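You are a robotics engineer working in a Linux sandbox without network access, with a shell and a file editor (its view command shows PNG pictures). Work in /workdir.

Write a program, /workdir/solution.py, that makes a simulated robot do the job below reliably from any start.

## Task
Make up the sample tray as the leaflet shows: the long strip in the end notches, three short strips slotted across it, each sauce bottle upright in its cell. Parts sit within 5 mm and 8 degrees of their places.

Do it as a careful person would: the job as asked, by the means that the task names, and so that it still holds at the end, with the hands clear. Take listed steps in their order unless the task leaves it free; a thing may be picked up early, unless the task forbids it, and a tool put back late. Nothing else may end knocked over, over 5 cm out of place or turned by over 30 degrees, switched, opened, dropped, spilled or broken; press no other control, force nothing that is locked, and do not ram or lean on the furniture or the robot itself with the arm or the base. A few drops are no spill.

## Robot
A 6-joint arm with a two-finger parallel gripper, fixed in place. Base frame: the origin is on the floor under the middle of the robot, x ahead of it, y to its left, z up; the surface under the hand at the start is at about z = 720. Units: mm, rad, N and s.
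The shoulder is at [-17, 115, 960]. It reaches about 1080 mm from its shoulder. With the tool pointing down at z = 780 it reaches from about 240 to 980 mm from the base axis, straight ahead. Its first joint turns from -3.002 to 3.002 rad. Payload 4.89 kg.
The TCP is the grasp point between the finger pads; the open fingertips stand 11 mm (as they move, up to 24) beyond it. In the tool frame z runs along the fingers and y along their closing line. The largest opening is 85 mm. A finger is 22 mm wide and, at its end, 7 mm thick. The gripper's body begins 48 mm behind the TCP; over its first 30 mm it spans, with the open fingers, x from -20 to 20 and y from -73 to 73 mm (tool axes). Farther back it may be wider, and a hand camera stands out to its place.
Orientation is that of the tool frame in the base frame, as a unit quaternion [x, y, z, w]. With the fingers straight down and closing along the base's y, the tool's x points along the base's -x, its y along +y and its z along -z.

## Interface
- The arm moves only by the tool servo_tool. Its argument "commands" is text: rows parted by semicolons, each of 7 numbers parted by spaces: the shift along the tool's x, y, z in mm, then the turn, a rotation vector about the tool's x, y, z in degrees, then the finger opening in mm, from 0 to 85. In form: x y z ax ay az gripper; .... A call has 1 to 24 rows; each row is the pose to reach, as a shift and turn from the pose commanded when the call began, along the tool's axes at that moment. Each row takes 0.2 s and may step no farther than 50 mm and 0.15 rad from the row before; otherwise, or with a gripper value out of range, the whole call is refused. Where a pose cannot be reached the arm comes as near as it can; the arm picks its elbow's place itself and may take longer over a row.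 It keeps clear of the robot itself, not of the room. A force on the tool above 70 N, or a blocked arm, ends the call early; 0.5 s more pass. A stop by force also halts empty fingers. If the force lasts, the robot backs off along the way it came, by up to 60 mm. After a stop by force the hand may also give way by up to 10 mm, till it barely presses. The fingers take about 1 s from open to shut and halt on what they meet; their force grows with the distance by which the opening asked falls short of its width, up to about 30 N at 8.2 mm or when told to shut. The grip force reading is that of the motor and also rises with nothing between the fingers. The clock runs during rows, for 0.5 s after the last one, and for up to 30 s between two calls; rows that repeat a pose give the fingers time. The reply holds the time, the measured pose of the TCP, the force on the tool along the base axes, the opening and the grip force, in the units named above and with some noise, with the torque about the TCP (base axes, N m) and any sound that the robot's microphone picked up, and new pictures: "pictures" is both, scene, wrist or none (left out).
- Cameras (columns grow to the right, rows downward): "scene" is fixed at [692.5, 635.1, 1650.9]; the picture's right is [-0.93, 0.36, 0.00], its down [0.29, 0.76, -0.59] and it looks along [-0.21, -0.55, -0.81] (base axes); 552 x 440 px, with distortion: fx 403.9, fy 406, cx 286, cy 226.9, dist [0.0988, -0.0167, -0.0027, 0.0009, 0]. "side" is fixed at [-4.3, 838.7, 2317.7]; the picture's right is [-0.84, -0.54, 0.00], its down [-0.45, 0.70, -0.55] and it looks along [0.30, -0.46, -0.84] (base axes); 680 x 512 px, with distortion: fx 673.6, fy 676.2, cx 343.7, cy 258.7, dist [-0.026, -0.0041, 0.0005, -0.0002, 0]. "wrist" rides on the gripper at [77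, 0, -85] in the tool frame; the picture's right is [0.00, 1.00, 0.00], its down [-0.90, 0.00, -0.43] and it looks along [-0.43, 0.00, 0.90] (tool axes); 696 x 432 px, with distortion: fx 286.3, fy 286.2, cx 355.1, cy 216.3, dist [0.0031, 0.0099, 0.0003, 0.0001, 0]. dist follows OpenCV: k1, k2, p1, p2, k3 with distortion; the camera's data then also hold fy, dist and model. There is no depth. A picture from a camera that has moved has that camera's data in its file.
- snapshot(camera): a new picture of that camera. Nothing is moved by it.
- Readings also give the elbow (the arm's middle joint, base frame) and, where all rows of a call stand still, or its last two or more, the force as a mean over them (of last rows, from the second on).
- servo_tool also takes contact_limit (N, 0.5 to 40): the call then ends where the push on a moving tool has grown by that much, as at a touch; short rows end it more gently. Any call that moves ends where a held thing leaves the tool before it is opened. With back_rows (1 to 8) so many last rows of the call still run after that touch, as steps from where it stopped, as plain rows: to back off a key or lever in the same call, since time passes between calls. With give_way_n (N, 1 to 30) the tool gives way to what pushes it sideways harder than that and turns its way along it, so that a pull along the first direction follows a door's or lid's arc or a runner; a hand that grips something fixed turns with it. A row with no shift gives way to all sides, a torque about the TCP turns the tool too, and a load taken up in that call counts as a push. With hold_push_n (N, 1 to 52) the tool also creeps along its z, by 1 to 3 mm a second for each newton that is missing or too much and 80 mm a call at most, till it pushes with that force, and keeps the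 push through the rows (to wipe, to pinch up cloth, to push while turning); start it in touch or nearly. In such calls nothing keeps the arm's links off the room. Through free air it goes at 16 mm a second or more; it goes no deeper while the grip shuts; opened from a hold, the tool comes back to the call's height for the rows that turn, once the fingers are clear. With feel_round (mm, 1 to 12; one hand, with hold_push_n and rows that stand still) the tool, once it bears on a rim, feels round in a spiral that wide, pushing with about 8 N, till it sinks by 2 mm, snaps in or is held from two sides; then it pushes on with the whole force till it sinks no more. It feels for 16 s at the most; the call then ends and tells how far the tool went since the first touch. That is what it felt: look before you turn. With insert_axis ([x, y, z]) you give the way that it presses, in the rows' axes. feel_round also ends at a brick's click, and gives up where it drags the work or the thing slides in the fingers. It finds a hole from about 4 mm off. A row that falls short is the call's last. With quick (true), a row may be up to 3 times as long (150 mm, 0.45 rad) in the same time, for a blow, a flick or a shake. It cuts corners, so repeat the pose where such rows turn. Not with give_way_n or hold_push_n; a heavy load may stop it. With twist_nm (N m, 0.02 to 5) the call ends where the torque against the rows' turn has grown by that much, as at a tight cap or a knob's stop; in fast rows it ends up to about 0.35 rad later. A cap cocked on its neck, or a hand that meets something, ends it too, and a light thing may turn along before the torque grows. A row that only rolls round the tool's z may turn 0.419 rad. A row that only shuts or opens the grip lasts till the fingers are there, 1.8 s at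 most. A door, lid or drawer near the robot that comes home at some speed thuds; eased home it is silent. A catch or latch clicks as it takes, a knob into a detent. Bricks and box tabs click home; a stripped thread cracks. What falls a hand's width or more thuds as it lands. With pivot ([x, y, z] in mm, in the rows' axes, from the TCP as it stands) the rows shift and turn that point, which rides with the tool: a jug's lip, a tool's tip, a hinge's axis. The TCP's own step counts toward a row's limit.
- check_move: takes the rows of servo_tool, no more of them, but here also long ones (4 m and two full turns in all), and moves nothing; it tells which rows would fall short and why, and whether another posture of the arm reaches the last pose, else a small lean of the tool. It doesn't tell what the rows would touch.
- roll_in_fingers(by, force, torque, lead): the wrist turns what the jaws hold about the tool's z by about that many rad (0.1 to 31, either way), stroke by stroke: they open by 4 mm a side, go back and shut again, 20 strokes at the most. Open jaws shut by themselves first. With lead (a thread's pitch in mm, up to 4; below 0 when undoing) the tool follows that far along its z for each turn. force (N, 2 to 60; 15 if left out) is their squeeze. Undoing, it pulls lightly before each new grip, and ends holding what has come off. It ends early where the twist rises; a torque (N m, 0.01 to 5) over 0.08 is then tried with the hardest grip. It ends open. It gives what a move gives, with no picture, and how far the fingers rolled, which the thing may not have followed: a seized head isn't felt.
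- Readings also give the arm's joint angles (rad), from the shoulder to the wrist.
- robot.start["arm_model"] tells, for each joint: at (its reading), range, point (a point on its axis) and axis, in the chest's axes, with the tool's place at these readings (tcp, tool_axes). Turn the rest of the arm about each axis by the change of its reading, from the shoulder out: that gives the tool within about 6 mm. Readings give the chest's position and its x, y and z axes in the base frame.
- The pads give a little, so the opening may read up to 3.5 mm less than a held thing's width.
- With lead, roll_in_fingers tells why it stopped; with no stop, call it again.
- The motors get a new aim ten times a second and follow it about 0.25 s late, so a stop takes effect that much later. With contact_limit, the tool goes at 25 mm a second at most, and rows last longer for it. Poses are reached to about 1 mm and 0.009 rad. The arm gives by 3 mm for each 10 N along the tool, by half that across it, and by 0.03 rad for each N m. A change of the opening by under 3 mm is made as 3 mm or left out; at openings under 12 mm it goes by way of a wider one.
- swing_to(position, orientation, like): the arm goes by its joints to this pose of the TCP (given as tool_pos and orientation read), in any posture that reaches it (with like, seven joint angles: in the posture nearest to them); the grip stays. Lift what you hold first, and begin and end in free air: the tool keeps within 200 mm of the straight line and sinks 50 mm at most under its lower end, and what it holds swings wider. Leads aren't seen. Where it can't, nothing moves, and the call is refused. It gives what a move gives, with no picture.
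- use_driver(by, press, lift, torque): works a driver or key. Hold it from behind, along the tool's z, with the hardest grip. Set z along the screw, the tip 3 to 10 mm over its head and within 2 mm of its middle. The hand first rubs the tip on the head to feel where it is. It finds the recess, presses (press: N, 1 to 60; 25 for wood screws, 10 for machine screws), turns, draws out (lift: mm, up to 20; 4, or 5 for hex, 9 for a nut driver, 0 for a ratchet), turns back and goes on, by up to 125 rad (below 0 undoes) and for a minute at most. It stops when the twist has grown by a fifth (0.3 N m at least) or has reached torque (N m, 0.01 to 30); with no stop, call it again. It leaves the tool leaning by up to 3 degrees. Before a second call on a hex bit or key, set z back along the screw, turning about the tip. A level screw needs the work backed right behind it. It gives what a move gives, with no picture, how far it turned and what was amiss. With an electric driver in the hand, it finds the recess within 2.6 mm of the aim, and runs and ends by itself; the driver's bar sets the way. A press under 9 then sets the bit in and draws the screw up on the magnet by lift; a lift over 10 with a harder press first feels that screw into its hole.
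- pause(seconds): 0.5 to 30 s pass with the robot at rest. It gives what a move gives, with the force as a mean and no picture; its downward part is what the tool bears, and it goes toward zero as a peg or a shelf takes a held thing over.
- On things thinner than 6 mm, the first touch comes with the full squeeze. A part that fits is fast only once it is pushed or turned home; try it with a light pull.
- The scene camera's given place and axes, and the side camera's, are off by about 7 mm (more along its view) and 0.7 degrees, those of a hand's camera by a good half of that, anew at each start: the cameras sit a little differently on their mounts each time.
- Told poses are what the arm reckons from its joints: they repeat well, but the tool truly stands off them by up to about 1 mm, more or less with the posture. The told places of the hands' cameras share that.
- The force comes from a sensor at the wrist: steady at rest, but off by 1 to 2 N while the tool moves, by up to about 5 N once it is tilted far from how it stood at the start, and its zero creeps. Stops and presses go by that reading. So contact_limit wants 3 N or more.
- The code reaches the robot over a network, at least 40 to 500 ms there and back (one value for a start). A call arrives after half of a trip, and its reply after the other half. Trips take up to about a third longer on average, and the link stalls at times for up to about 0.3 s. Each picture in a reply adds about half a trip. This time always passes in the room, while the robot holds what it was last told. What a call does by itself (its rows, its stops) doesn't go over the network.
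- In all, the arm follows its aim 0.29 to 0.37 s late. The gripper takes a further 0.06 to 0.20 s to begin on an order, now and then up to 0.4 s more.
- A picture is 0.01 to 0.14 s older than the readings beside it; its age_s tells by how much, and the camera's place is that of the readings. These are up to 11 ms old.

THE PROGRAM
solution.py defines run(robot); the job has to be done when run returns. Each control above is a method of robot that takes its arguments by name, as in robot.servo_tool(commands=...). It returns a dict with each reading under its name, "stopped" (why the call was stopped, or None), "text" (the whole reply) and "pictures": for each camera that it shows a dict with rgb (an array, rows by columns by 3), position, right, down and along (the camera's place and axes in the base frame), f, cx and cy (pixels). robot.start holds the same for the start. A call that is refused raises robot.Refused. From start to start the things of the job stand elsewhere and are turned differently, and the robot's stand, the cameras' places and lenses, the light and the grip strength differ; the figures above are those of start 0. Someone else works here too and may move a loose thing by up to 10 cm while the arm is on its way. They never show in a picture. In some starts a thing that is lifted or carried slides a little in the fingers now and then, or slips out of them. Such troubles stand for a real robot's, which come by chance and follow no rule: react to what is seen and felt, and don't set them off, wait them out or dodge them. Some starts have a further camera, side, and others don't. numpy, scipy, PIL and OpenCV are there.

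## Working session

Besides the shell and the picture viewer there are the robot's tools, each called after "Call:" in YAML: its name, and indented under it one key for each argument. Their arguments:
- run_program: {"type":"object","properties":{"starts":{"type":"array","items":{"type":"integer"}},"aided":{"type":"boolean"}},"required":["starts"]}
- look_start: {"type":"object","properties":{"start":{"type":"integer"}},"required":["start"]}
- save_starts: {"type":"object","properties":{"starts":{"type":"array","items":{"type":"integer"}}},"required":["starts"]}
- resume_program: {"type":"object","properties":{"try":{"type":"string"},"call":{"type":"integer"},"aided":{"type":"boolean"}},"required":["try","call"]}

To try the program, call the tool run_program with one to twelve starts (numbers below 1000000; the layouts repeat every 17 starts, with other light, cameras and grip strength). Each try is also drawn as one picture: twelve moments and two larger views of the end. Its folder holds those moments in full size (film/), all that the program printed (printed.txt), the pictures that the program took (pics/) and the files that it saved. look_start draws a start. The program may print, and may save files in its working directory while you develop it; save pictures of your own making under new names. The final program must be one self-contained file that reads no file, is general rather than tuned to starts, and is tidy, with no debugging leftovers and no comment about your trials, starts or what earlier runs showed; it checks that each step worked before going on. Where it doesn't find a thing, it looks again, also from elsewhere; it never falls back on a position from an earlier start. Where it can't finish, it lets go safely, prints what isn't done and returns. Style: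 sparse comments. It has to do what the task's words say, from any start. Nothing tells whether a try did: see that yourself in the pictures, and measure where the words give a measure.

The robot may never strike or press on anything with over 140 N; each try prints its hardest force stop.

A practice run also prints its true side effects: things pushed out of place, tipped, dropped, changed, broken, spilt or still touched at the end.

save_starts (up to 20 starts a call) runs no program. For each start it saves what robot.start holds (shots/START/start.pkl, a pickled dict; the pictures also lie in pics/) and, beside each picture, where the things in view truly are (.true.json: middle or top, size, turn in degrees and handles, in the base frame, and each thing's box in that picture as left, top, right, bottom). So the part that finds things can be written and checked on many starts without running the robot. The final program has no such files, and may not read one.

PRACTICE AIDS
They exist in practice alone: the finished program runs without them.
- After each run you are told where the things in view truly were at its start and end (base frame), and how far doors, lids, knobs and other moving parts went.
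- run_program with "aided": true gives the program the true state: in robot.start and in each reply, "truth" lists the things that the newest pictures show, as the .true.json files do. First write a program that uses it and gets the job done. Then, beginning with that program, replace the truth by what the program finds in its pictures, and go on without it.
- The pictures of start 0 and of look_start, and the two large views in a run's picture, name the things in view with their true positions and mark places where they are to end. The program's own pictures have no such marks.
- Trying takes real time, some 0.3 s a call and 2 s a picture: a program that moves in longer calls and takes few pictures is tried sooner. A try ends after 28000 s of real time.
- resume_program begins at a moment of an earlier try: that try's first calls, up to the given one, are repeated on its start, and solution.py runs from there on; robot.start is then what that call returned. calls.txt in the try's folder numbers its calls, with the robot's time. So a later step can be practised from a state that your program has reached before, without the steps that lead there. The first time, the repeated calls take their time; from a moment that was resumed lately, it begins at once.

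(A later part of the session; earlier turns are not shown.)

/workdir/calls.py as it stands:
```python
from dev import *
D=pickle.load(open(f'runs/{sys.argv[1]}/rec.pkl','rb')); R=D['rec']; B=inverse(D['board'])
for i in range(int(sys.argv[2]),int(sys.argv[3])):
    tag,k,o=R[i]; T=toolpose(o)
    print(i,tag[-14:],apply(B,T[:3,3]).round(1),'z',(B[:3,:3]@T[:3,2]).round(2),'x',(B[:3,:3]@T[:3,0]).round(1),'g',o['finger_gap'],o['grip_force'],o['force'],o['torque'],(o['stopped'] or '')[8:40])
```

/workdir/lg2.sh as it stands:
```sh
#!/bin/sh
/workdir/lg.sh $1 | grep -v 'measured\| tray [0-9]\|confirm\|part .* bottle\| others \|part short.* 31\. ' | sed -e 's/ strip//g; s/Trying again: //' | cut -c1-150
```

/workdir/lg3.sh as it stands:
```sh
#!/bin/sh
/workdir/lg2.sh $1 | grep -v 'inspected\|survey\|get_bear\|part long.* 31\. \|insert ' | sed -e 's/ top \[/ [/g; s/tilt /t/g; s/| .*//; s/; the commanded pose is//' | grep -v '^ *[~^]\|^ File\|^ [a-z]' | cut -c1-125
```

```bash
cd /workdir; ./lg3.sh 024_start8 | awk '$1>=275 && $1<=330' | cut -c1-110 | head -20; python calls.py 024_start8 294 300; ./lg3.sh 024_start3 | awk '$1>=18 && $1<=66' | cut -c1-80 | awk 'NR<4 || NR>12' ; grep "measured long\|measured short" runs/024_start{2,3,5}/log.txt | awk '$2>115 && $2<200' | sed -e 's/runs.024_//; s/.log.txt//; s/top.*s=/s=/; s/err.*//' | grep "s=0.[0-4]" | head -8
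```

```text
279 take yellow bottle [ -25.1 -245.5 62. ] s=0.75 err [ 0.5 1. -0. ] 
290 stop row 22 touch tcp [ 1.9 -24.7 112.5] F [0.3, -1.4, 0.9] gap 25.7
297 stand_up green bottle [189.9 29.1 8.3] [-16 -99 -1] s=0.96 err [-0.8 0.8 0.3] t90
297 grip open 34 along 102 toolz [ 2. 9. -4.]
297 take green bottle [189.9 29.1 8.3] [-16 -99 -1] s=0.96 err [-0.8 0.8 0.3] t90 
299 stop row 4: the force on the tool passed its limit at 70 N (the tcp [176.9 -55.9 44.8] F [-0.9, 2.0, 0.4] 
312 stand_up green bottle [190.3 29.4 7.8] [-17 -99 1] s=0.95 err [-0.4 1.1 -0.2] t90
312 grip open 34 along 102 toolz [ 2. 9. -4.]
312 take green bottle [190.3 29.4 7.8] [-17 -99 1] s=0.95 err [-0.4 1.1 -0.2] t90 
315 stop row 6 touch tcp [177.5 -41.9 25.4] F [-0.6, 1.9, 0.7] gap 33.9
315 PRINT the fingers met something short of the green bottle
328 stand_up green bottle [190.5 29.1 7.9] [-17 -99 1] s=0.96 err [-0.2 0.8 -0.1] t90
328 grip open 34 along 102 toolz [ 2. 9. -4.]
328 take green bottle [190.5 29.1 7.9] [-17 -99 1] s=0.96 err [-0.2 0.8 -0.1] t90 
294 inspect [158.1  85.9 177.7] z [ 0.24 -0.34 -0.91] x [-1.   0.  -0.3] g 85.0 0.0 [-0.2, -2.5, 0.3] [0.33, -0.05, 0.12] 
295 inspect [210.6  -0.8 177.6] z [-0.06  0.17 -0.98] x [-1.   0.   0.1] g 85.0 0.1 [-0.3, -0.1, -0.2] [0.03, -0.07, 0.03] 
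296 inspect [210.6  -0.4 173.3] z [-0.06  0.17 -0.98] x [-1.   0.   0.1] g 85.0 0.1 [-0.2, -0.8, 0.4] [0.11, -0.06, 0.01] 
297 stand_up/take [176.2 -56.  172.8] z [ 0.15  0.9  -0.42] x [0.1 0.4 0.9] g 34.3 0.0 [0.0, 2.5, 0.3] [-0.08, 0.01, -0.02] 
298 stand_up/take [176.9 -55.9  44.8] z [ 0.15  0.9  -0.42] x [0.1 0.4 0.9] g 34.3 0.1 [-0.9, 2.0, 0.4] [-0.09, -0.06, -0.14] in row 4: the force on the tool 
299  [176.7 -55.9  44.6] z [ 0.15  0.9  -0.42] x [0.1 0.4 0.9] g 44.5 0.1 [-1.1, 2.4, 0.5] [-0.12, -0.06, -0.16] 
 24 stop row 15 touch tcp [25.7 -0.1 78.5] F [0.5, -0.3, 0.7] gap 2.9
 27 stop row 3 touch tcp [24.1 0.2 78.4] F [0.9, 0.5, -0.2] gap 2.9
 30 stop row 3 touch tcp [25.7 0. 78.4] F [0.0, 0.5, 0.1] gap 2.9
 60 stop row 3 touch tcp [25.1 2.8 78.6] F [0.5, 0.5, 0.3] gap 2.9
 61 PRINT the long does not go in
 61 set_down 
 64 PRINT the long slipped out
186s_in 9 6 
186s_in 9 496 
192s_in 9 6 
192s_in 9 496 
197s_in 9 6 
197s_in 9 496 
209s_in 9 78 
209s_in 9 496 
213s_in 9 6 
213s_in 9 496 
218s_in 9 6 
218s_in 9 496 
224s_in 9 6 short [-118.2 371.8 -3.7] [-99 1 11] s=0.10 err [-142.5 324.2 -36.7]
230s_in 9 496 short [-118.4 371.8 -4.9] [-99 1 13] s=0.10 err [-142.7 324.2 -37.
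235s_in 9 6 
235s_in 9 496 
247s_in 9 78 
247s_in 9 496 
251s_in 9 6 
251s_in 9 496 
256s_in 9 6 short [-121.4 373.3 -7.4] [-99 3 12] s=0.12 err [-145.8 325.8 -40.4]
268s_in 9 496 short [-120.9 372.8 -6. ] [-99 3 13] s=0.12 err [-145.3 325.2 -39.
280s_in 9 6 short [-121. 373.4 -4.8] [-100 3 7] s=0.11 err [-145.4 325.9 -37.8] 
280s_in 9 496 short [-121.6 374.3 -8.6] [-98 2 17] s=0.11 err [-146. 326.8 -41.6
285s_in 9 6 
285s_in 9 496 
297s_in 9 78 
297s_in 9 496 
301s_in 9 6 
301s_in 9 496 
306s_in 9 6 
306s_in 9 496 
312s_in 9 6 
312s_in 9 496 
317s_in 9 6 
317s_in 9 496 
329s_in 9 78 
329s_in 9 496 
333s_in 9 6 
333s_in 9 496 
338s_in 9 6 
338s_in 9 496 
344s_in 9 6 
344s_in 9 496 
349s_in 9 6 
349s_in 9 496 
361s_in 9 78 
361s_in 9 496 
365s_in 9 6 
365s_in 9 496 
370s_in 9 6 
370s_in 9 496 
376s_in 9 6 short [-121. 372.5 -6.1] [-99 5 15] s=0.12 err [-145.4 325. -39.1] t
382s_in 9 496 short [-120.5 372.3 -5.9] [-98 4 17] s=0.12 err [-144.9 324.8 -38.
387s_in 9 6 
387s_in 9 496 
399s_in 9 78 
399s_in 9 496 
403s_in 9 6 
403s_in 9 496 short [-73.3 -32.1 65.4] [-16 -8 98] s=0.10 err [-97.1 13.4 32.4] 
412s_in 9 6 
412s_in 9 496 
418s_in 9 6 
418s_in 9 496 
423s_in 9 6 
423s_in 9 496 
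435s_in 9 78 
435s_in 9 496 
439s_in 9 6 
439s_in 9 496 short [-80.9 -32.3 56.3] [-10 12 99] s=0.10 err [-104.7 13.2 23.3]
448s_in 9 6 
448s_in 9 496 
454s_in 9 6 short [-118.8 371.8 -4.2] [-100 3 9] s=0.10 err [-143.2 324.3 -37.2]
460s_in 9 496 short [-118.7 371.9 -3.9] [-99 3 10] s=0.10 err [-143.1 324.4 -36.
465s_in 9 6 
465s_in 9 496 
477s_in 9 78 
477s_in 9 496 
481s_in 9 6 
481s_in 9 496 
486s_in 9 6 short [-118.3 372.1 -0.4] [-100 2 9] s=0.12 err [-142.6 324.6 -33.4]
500s_in 9 78 
500s_in 9 496 
504s_in 9 6 
504s_in 9 496 short [-78.5 -34.9 61.8] [-11 0 99] s=0.10 err [-102.3 10.6 28.8] 
513s_in 9 6 
513s_in 9 496 
519s_in 9 6 short [-117.7 371.8 -4.1] [-99 1 14] s=0.10 err [-142. 324.3 -37.1] 
525s_in 9 496 short [-117.5 371.9 -3.8] [-99 0 17] s=0.10 err [-141.8 324.3 -36.
530s_in 9 6 
530s_in 9 496 
542s_in 9 78 
542s_in 9 496 
546s_in 9 6 
546s_in 9 496 short [-78.8 -33. 60.6] [-11 2 99] s=0.11 err [-102.7 12.5 27.6] 
555s_in 9 6 short [-118.5 372.5 -3.9] [-99 1 17] s=0.10 err [-142.9 325. -36.9] 
561s_in 9 496 short [-118.5 372.5 -3.5] [-98 0 22] s=0.10 err [-142.8 325. -36.5
567s_in 9 6 
567s_in 9 496 
572s_in 9 6 
572s_in 9 496 
584s_in 9 78 
584s_in 9 496 
588s_in 9 6 
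588s_in 9 496 
593s_in 9 6 
593s_in 9 496 
599s_in 9 6 short [-118.6 371.8 -1.6] [-99 2 15] s=0.10 err [-142.9 324.3 -34.6]
605s_in 9 496 short [-119.2 371.9 -2.5] [-98 1 20] s=0.11 err [-143.6 324.4 -35.
610s_in 9 6 
610s_in 9 496 
622s_in 9 78 
622s_in 9 496 
626s_in 9 6 
626s_in 9 496 
631s_in 9 6 short [-118. 372.2 -3.7] [-99 1 14] s=0.10 err [-142.4 324.7 -36.7] 
637s_in 9 496 short [-117.9 372.8 -3.1] [-98 -1 22] s=0.10 err [-142.3 325.3 -36
643s_in 9 6 
643s_in 9 496 
648s_in 9 6 
648s_in 9 496 
```

```bash
cd /workdir; ls; wc -l src/*.py; cat build.sh; cat tail.py; cat drop2.py
```

```text
build.sh
cal0.py
calls.py
core.py
dev.py
drop1.py
drop2.py
e1.py
e2.py
e3.py
e4.py
ed.py
lg.sh
lg2.sh
lg3.sh
lib0.py
lib1.py
m1.py
m2.py
m3.py
mock.py
p7.py
pics
res.py
runs
shots
solution.py
src
src_v13
src_v14
src_v20
start0
summ.py
t1.py
t10.py
t11.py
t12.py
t13.py
t14.py
t15.py
t16.py
t17.py
t18.py
t19.py
t2.py
t20.py
t21.py
t22.py
t23.py
t24.py
t25.py
t26.py
t27.py
t28.py
t29.py
t3.py
t30.py
t31.py
t4.py
t5.py
t6.py
t7.py
t8.py
t9.py
tail.py
vis0.py
x2.npy
   93 src/a_geom.py
  109 src/b_view.py
  378 src/c_shapes.py
  135 src/d_arm.py
  368 src/e_job.py
  381 src/f_work.py
 1464 total
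#!/bin/sh
cd /workdir; cat src/*.py > solution.py; for f in "$@"; do cat $f >> solution.py; done; python -c "import ast;ast.parse(open('solution.py').read())"


# ================= dev tail
import pickle, time, traceback, functools, inspect as _ins, builtins
np.set_printoptions(suppress=True, precision=1, linewidth=200)
LOG, REC, STACK, CTX = [], [], [], {}
def say(*a):
    LOG.append('%3d ' % len(REC) + ' ' * len(STACK) + ' '.join(str(x) for x in a)); open('log.txt', 'a').write(LOG[-1] + '\n')
def _loc(p):
    b = CTX['job'].board
    return np.asarray(p) if b is None else apply(inverse(b), p)
def _true(th):
    tr = CTX['job'].arm.reply.get('truth') or CTX.get('truth')
    if not tr: return ''
    key = 'tray' if th.shape is TRAY else th.name.split()[0] + (' sauce' if th.is_bottle else ' div')
    m = apply(th.pose, [0, 0, 21]) if th.shape is TRAY else th.middle
    c = [t for t in tr if key in t['name']]
    if not c: return ''
    t = min(c, key=lambda t: np.linalg.norm(np.array(t['centre']) - m))
    return 'err %s tilt %s' % (m - t['centre'], t['tilt'])
def _d(th): return '%s %s top %s s=%.2f %s' % (th.name, _loc(th.middle), (th.top * 100).round().astype(int), th.support, _true(th))
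def _wrap(cls, name, after=None):
    f = getattr(cls, name)
    @functools.wraps(f)
    def g(self, *a, **k):
        if not after and name == 'take': say('grip open %.0f along %.0f toolz' % (a[1].opening, a[1].pose[2, 3]), (CTX['job'].board[:3, :3].T @ (a[0].pose @ a[1].pose)[:3, 2] * 10).round()) if not a[0].upright else 0
        if not after: say(name, *[_d(x) if isinstance(x, Thing) and x not in PLACES else x.name if isinstance(x, Thing) else '' for x in a])
        STACK.append(name)
        try: r = f(self, *a, **k)
        finally: STACK.pop()
        if after: after(self, r, *a)
        return r
    setattr(cls, name, g)
for n in 'get_bearings survey take insert set_down press_home confirm stand_up review lay_out slide topple lay_over_edge'.split():
    if hasattr(Job, n): _wrap(Job, n)
_wrap(Job, 'inspect', lambda s, r, t: say('inspected', _d(t)))
_wrap(Job, 'find_parts', lambda s, r, *a: ([say('part', _d(t)) for t in s.loose], say('others', [_loc(t.pose[:3, 3]).round().tolist() for t in s.others])))
_wrap(Job, 'fit_tray', lambda s, r, v, T, *a: say('tray', len(v), _loc(r[0][:3, 3]), 'yaw %.2f d %.1f s=%.2f' % (heading((inverse(s.board) @ r[0])[:3, 0]), apart(r[0], T), r[1]), _true(Thing(TRAY, r[0]))))
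_wrap(Job, 'measure', lambda s, r, p, *a: say('measured', _d(r), 'off', s.tray[:3, :3].T @ (r.middle - p.moved(s.tray).middle)))
class Proxy:
    def __init__(s, r): s.r = r; s.start = r.start; s.Refused = r.Refused; s.keep(r.start, {})
    def keep(s, o, k):
        q = dict(o)
        if q.get('truth'): CTX['truth'] = q['truth']
        q['pictures'] = {n: dict(p, rgb=cv2.imencode('.png', p['rgb'])[1]) for n, p in (o.get('pictures') or {}).items()}
        REC.append(('/'.join(STACK), k, q))
        if o.get('stopped') or 'out of reach' in o.get('text', ''): say('stop', (o['stopped'] or o['text'][:200])[:70], 'tcp', _loc(o['tool_pos']), 'F', o['force'], 'gap', o['finger_gap'])
        return o
    def __getattr__(s, n): return lambda **k: s.keep(getattr(s.r, n)(**k), k)
_init = Job.__init__
def _new(self, robot): CTX['job'] = self; _init(self, robot)
Job.__init__ = _new
_run = run
def print(*a):
    say('PRINT', *a); CTX['n'] = CTX.get('n', 0) + 1
    if CTX['n'] < 6 or 'again' not in a[0]: builtins.print(a[0][:90])
def run(robot):
    t0 = time.process_time()
    try: _run(Proxy(robot))
    except Exception: say(traceback.format_exc()); builtins.print(traceback.format_exc()[-600:])
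    finally:
        j = CTX['job']; say('cpu %.0f t %.0f mem %d' % (time.process_time() - t0, j.arm.reply['t'], __import__('resource').getrusage(0).ru_maxrss / 1000))
        open('log.txt', 'w').write('\n'.join(LOG) + '\n')
        pickle.dump(dict(rec=REC, seat=j.arm.camera.seat, wood=j.arm.camera.wood, board=j.board, tray=j.tray), open('rec.pkl', 'wb'))
_wrap(Job, 'examine', lambda s, r, t, *a: say('examined', _d(t)))
_wrap(Job, 'strips_in', lambda s, r, *a: say('strips_in', len(a[0]), len(a[2]), ' | '.join(_d(t) for t in r[:2])))

_keep = Proxy.keep
def _limit(s, o, k):
    if len(REC) > MAX_CALLS: raise RuntimeError('too many calls')
    return _keep(s, o, k)
MAX_CALLS = 520
Proxy.keep = _limit
_wrap(Job, 'make_room', lambda s, r, *a: r and say('make_room'))

P_STRIP, P_BOTTLE, MOST, STOP_AFTER, MAX_CALLS = 0.0, 0.0, 3, 99, 700
P_CELL = 0.4
_servo_state = dict(n=0, armed=False)
def _servo(self, **k):
    job = CTX['job']; arm = job.arm; st = _servo_state
    rng = st.setdefault('rng', np.random.default_rng(int(np.sum(list(self.start['pictures'].values())[-1]['rgb'][::7, ::7]))))
    rows = [r.split() for r in k['commands'].split(';')]
    way = np.array(rows[-1][:3], float) @ arm.aim[:3, :3].T
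    if P_CELL and arm.held and arm.held.is_bottle and STACK[-1:] == ['insert'] and 'contact_limit' in k and st['n'] < MOST and rng.random() < P_CELL:
        st['n'] += 1; a = rng.uniform(0, 6.3); d = rng.uniform(9, 18); x, y = d * np.cos(a), d * np.sin(a)
        self.r.servo_tool(commands='%.1f %.1f 0 0 0 0 0' % (x, y))
        self.r.servo_tool(commands='0 0 0 0 0 0 45'); self.r.pause(seconds=2)
        o = dict(self.r.servo_tool(commands='0 0 0 0 0 0 0', pictures='scene')); o['stopped'] = 'forced drop'
        known = [t.middle for t in job.loose + job.in_tray()]
        say('FORCED', ['%s %s t%d' % (t['name'][:3], _loc(t['centre']).round().astype(int), t['tilt']) for t in o.get('truth') or [] if 'sauce' in t['name'] and all(np.linalg.norm(c - t['centre']) > 8 for c in known)])
        return self.keep(o, k)
    if arm.held and STACK[-1:] == ['insert'] and np.hypot(*way[:2]) > 50 and (arm.aim[2, 3] - arm.depth(arm.aim) > 790 or rng.random() < 0.15) and st['n'] < MOST and rng.random() < (P_BOTTLE if arm.held.is_bottle else P_STRIP):
        st['n'] += 1
        at = int(rng.integers(0, max(len(rows) - 1, 1)))
        rows = rows[:at + 3]
        for r in rows[at:]: r[6] = '40' if arm.held.is_bottle else '16'
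        self.r.servo_tool(commands='; '.join(' '.join(r) for r in rows))
        o = dict(self.r.servo_tool(commands='0 0 0 0 0 0 0', pictures='scene')); o['stopped'] = 'forced drop'
        key = 'sauce' if arm.held.is_bottle else 'div'
        known = [t.middle for t in job.loose + job.in_tray()]
        say('FORCED', ['%s %s t%d' % (t['name'][:3], _loc(t['centre']).round().astype(int), t['tilt']) for t in o.get('truth') or [] if key in t['name'] and all(np.linalg.norm(c - t['centre']) > 8 for c in known)])
        return self.keep(o, k)
    return self.keep(self.r.servo_tool(**k), k)
Proxy.servo_tool = _servo
_advance = Job.advance
class Done(Exception): pass
def _adv(self, places):
    if len(self.filled) >= STOP_AFTER: raise Done()
    return _advance(self, places)
Job.advance = _adv
_run0 = _run
def _run(robot):
    try: _run0(robot)
    except Done: print('done early')
```

```bash
cd /workdir; cat src/a_geom.py src/b_view.py
```

```text
"""Make up the sample tray: the long strip, three short strips, then eight sauce bottles."""
from collections import Counter
from contextlib import suppress
from functools import cache, cached_property
from itertools import product

import cv2
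import numpy as np
from scipy.fft import fft2, ifft2, next_fast_len
from scipy.ndimage import gaussian_filter1d
from scipy.sparse.csgraph import dijkstra
from scipy.spatial.transform import Rotation

X, Y, UP = np.eye(3)
DOWN = np.diag([-1.0, 1.0, -1.0])

BOARD_SIZE, BOARD_THICK, TABLE_EDGE = (300, 840), 12, -175
TRAY_SIZE, TRAY_HIGH, TRAY_FLOOR = (97, 191), 42, 4
STRIP_HIGH, STRIP_THICK, PITCH = 58, 3, 47
BODY_R, CAP_R, BOTTLE_HIGH = 20.3, 12.8, 124
# The leaflet's rows, back row first, each from left to right.
ROWS = (("red", "yellow", "green", "white"), ("white", "green", "yellow", "red"))


# ---------------------------------------------------------------- geometry

def turn(axis, degrees):
    return Rotation.from_rotvec(np.asarray(axis, float) * np.radians(degrees)).as_matrix()


def pose(p=(0, 0, 0), R=np.eye(3)):
    T = np.eye(4)
    T[:3, :3], T[:3, 3] = R, p
    return T


def twist(x):
    """A pose from three shifts (mm) and a rotation vector (degrees)."""
    return pose(x[:3], cv2.Rodrigues(np.radians(x[3:6]))[0])


def untwist(T):
    return np.r_[T[:3, 3], Rotation.from_matrix(T[:3, :3]).as_rotvec(degrees=True)]


def inverse(T):
    return pose(-T[:3, :3].T @ T[:3, 3], T[:3, :3].T)


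def apply(T, points):
    return np.asarray(points, float) @ T[:3, :3].T + T[:3, 3]


def shifted(T, by):
    return pose(T[:3, 3] + by, T[:3, :3])


def unit(v):
    return v / np.maximum(np.linalg.norm(v, axis=-1, keepdims=True), 1e-9)


def apart(A, B):
    return np.linalg.norm(A[:3, 3] - B[:3, 3])


def angle(a, b):
    return np.degrees(np.arccos(np.clip(unit(a) @ unit(b), -1, 1)))


def swing(a, b):
    """The least rotation that takes the direction a to b."""
    return turn(unit(np.cross(a, b)), angle(a, b))


def heading(v):
    return np.degrees(np.arctan2(v[1], v[0]))


def ramp(v, zero, one):
    return np.clip((v - zero) / (one - zero), 0, 1)


def rectangle(wide, long):
    return np.array([[-1, -1], [1, -1], [1, 1], [-1, 1]]) * [wide / 2, long / 2]


def corners(xs, ys, zs):
    return np.array([[x, y, z] for x in xs for y in ys for z in zs], float)


def tip_length(gap):
    """How far the fingertips stand beyond the TCP."""
    return 24 - 13 * (min(max(gap, 0), 85) / 85) ** 2.2


# ---------------------------------------------------------------- pictures

def steepness(image):
    return cv2.GaussianBlur(np.hypot(cv2.Sobel(image, -1, 1, 0), cv2.Sobel(image, -1, 0, 1)) / 8, (0, 0), 1.2)


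class Camera:
    """What is learnt about the wrist camera: its true seat, and how it shows the board's wood."""

    def __init__(self):
        self.seat = np.eye(4)
        self.wood = np.array([5.1, 0.14, 0.3])


class View:
    def __init__(self, picture, camera, tool=None, gap=0, held=None):
        self.rgb = picture["rgb"].astype(np.float32)
        axes = np.array([picture["right"], picture["down"], picture["along"]], float).T
        self.told = pose(picture["position"], Rotation.from_matrix(axes).as_matrix())
        self.focal = np.array([picture["f"], picture.get("fy", picture["f"])])
        self.centre = np.array([picture["cx"], picture["cy"]])
        self.dist = picture.get("dist", np.zeros(5))
        self.camera, self.tool, self.gap, self.held = camera, tool, gap, held
        self.likeness = {}
        self.depth = np.full(self.rgb.shape[:2], 1e4, np.float32)

    @property
    def pose(self):
        return self.told @ self.camera.seat

    def project(self, points, where=None):
        q = apply(inverse(self.pose if where is None else where), points)
        x, y = np.moveaxis(q[..., :2] / np.maximum(q[..., 2:], 1e-3), -1, 0)
        k1, k2, p1, p2, k3 = self.dist
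        r = np.minimum(x * x + y * y, 2.5)
        g = 1 + r * (k1 + r * (k2 + r * k3))
        bent = [x * g + 2 * p1 * x * y + p2 * (r + 2 * x * x), y * g + p1 * (r + 2 * y * y) + 2 * p2 * x * y]
        return np.clip(np.stack(bent, -1) * self.focal + self.centre, -3000, 3000)

    @staticmethod
    def sample(image, pixels):
        pixels = np.asarray(pixels, np.float32)
        rows = pixels.reshape(-1, pixels.shape[-2], 2)
        return cv2.remap(image, rows, None, cv2.INTER_LINEAR).reshape(pixels.shape[:-1] + image.shape[2:])

    @cached_property
    def clear(self):
        """1 where the picture is not covered by the hand."""
        mask = np.ones(self.rgb.shape[:2], np.uint8)
        if self.tool is not None:
            g, tip = self.gap / 2, tip_length(self.gap)
            pad = corners((-11, 11), (g, g + 8), (tip - 38, tip))
            finger = corners((-14, 14), (g + 1, g + 16), (tip - 50, tip - 22))
            knuckle = np.vstack([corners((-14, 14), (g + 2, g + 26), (tip - 52, tip - 42)),
                                 corners((-17, 17), (10, 66), (-62,))])
            palm = corners((-20, 20), (0, 40), (-62, -56))
            for part in (pad, finger, knuckle, palm):
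                for side in (1, -1):
                    pixels = self.project(apply(self.tool, part * [1, side, 1])).astype(np.int32)
                    cv2.fillConvexPoly(mask, cv2.convexHull(pixels), 0)
        mask[[0, -1]] = mask[:, [0, -1]] = 0
        return cv2.erode(mask, np.ones((7, 7), np.uint8)).astype(np.float32)

    def cover(self, points):
        """Notes that known things have their surfaces at these points."""
        depth = np.full_like(self.depth, 1e4)
        u, v = np.clip(self.project(points).round().astype(int), 0, np.array(depth.shape[::-1]) - 1).T
        np.minimum.at(depth, (v, u), np.linalg.norm(points - self.pose[:3, 3], axis=1))
        self.depth = cv2.erode(depth, np.ones((7, 7), np.uint8))

    def sees(self, points, pixels):
        in_front = np.linalg.norm(points - self.pose[:3, 3], axis=-1) < self.sample(self.depth, pixels) + 9
        return self.sample(self.clear, pixels) * in_front

    @cached_property
    def tones(self):
        """Logarithms of brightness, red over green, and green over blue."""
        r, g, b = cv2.split(np.log(cv2.GaussianBlur(self.rgb, (0, 0), 0.7) + 8))
        return np.dstack([(r + g + b) / 3, r - g, g - b])

    @cached_property
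    def grain(self):
        """The structure tensor (xx, xy, yy) of the tones, scaled to nearly 1 on edges and 0 on plain faces."""
        crisp = self.tones - 0.8 * cv2.GaussianBlur(self.tones, (0, 0), 4)
        dx, dy = (cv2.Sobel(crisp, -1, *order) / 8 for order in ((1, 0), (0, 1)))
        tensor = np.dstack([(dx * dx).sum(2), (dx * dy).sum(2), (dy * dy).sum(2)])
        return cv2.GaussianBlur(tensor / (tensor[..., :1] + tensor[..., 2:] + 0.016 ** 2), (0, 0), 1.5)

    def like(self, stuff):
        """How much each pixel looks like that stuff, from 0 to 1."""
        if stuff not in self.likeness:
            light, red, yellow = cv2.split((self.tones - self.camera.wood).astype(np.float32))
            warm = red + yellow
            brown = ramp(warm, -0.22, -0.1) * ramp(abs(red), 0.4, 0.25) * ramp(yellow, 0.55, 0.4)
            grey = ramp(warm, -0.06, -0.24) * ramp(red, -0.4, -0.28)
            self.likeness[stuff] = {
                "wood": lambda: brown * ramp(light, -0.7, -0.3),
                "card": lambda: brown * ramp(light, -0.15, -0.4),
                "brown": lambda: brown,
                "cut": lambda: ramp(steepness(light), 0.015, 0.06) * cv2.dilate(self.like("card"), None),
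                "tray": lambda: np.maximum(grey, ramp(light, -0.6, -0.9)),
                "white": lambda: grey * ramp(light, -0.7, -0.45),
                "red": lambda: ramp(red, 0.3, 0.55),
                "green": lambda: ramp(red, -0.27, -0.47),
                "yellow": lambda: ramp(yellow, 0.35, 0.6) * ramp(abs(red), 0.4, 0.25),
            }[stuff]()
        return self.likeness[stuff]
```

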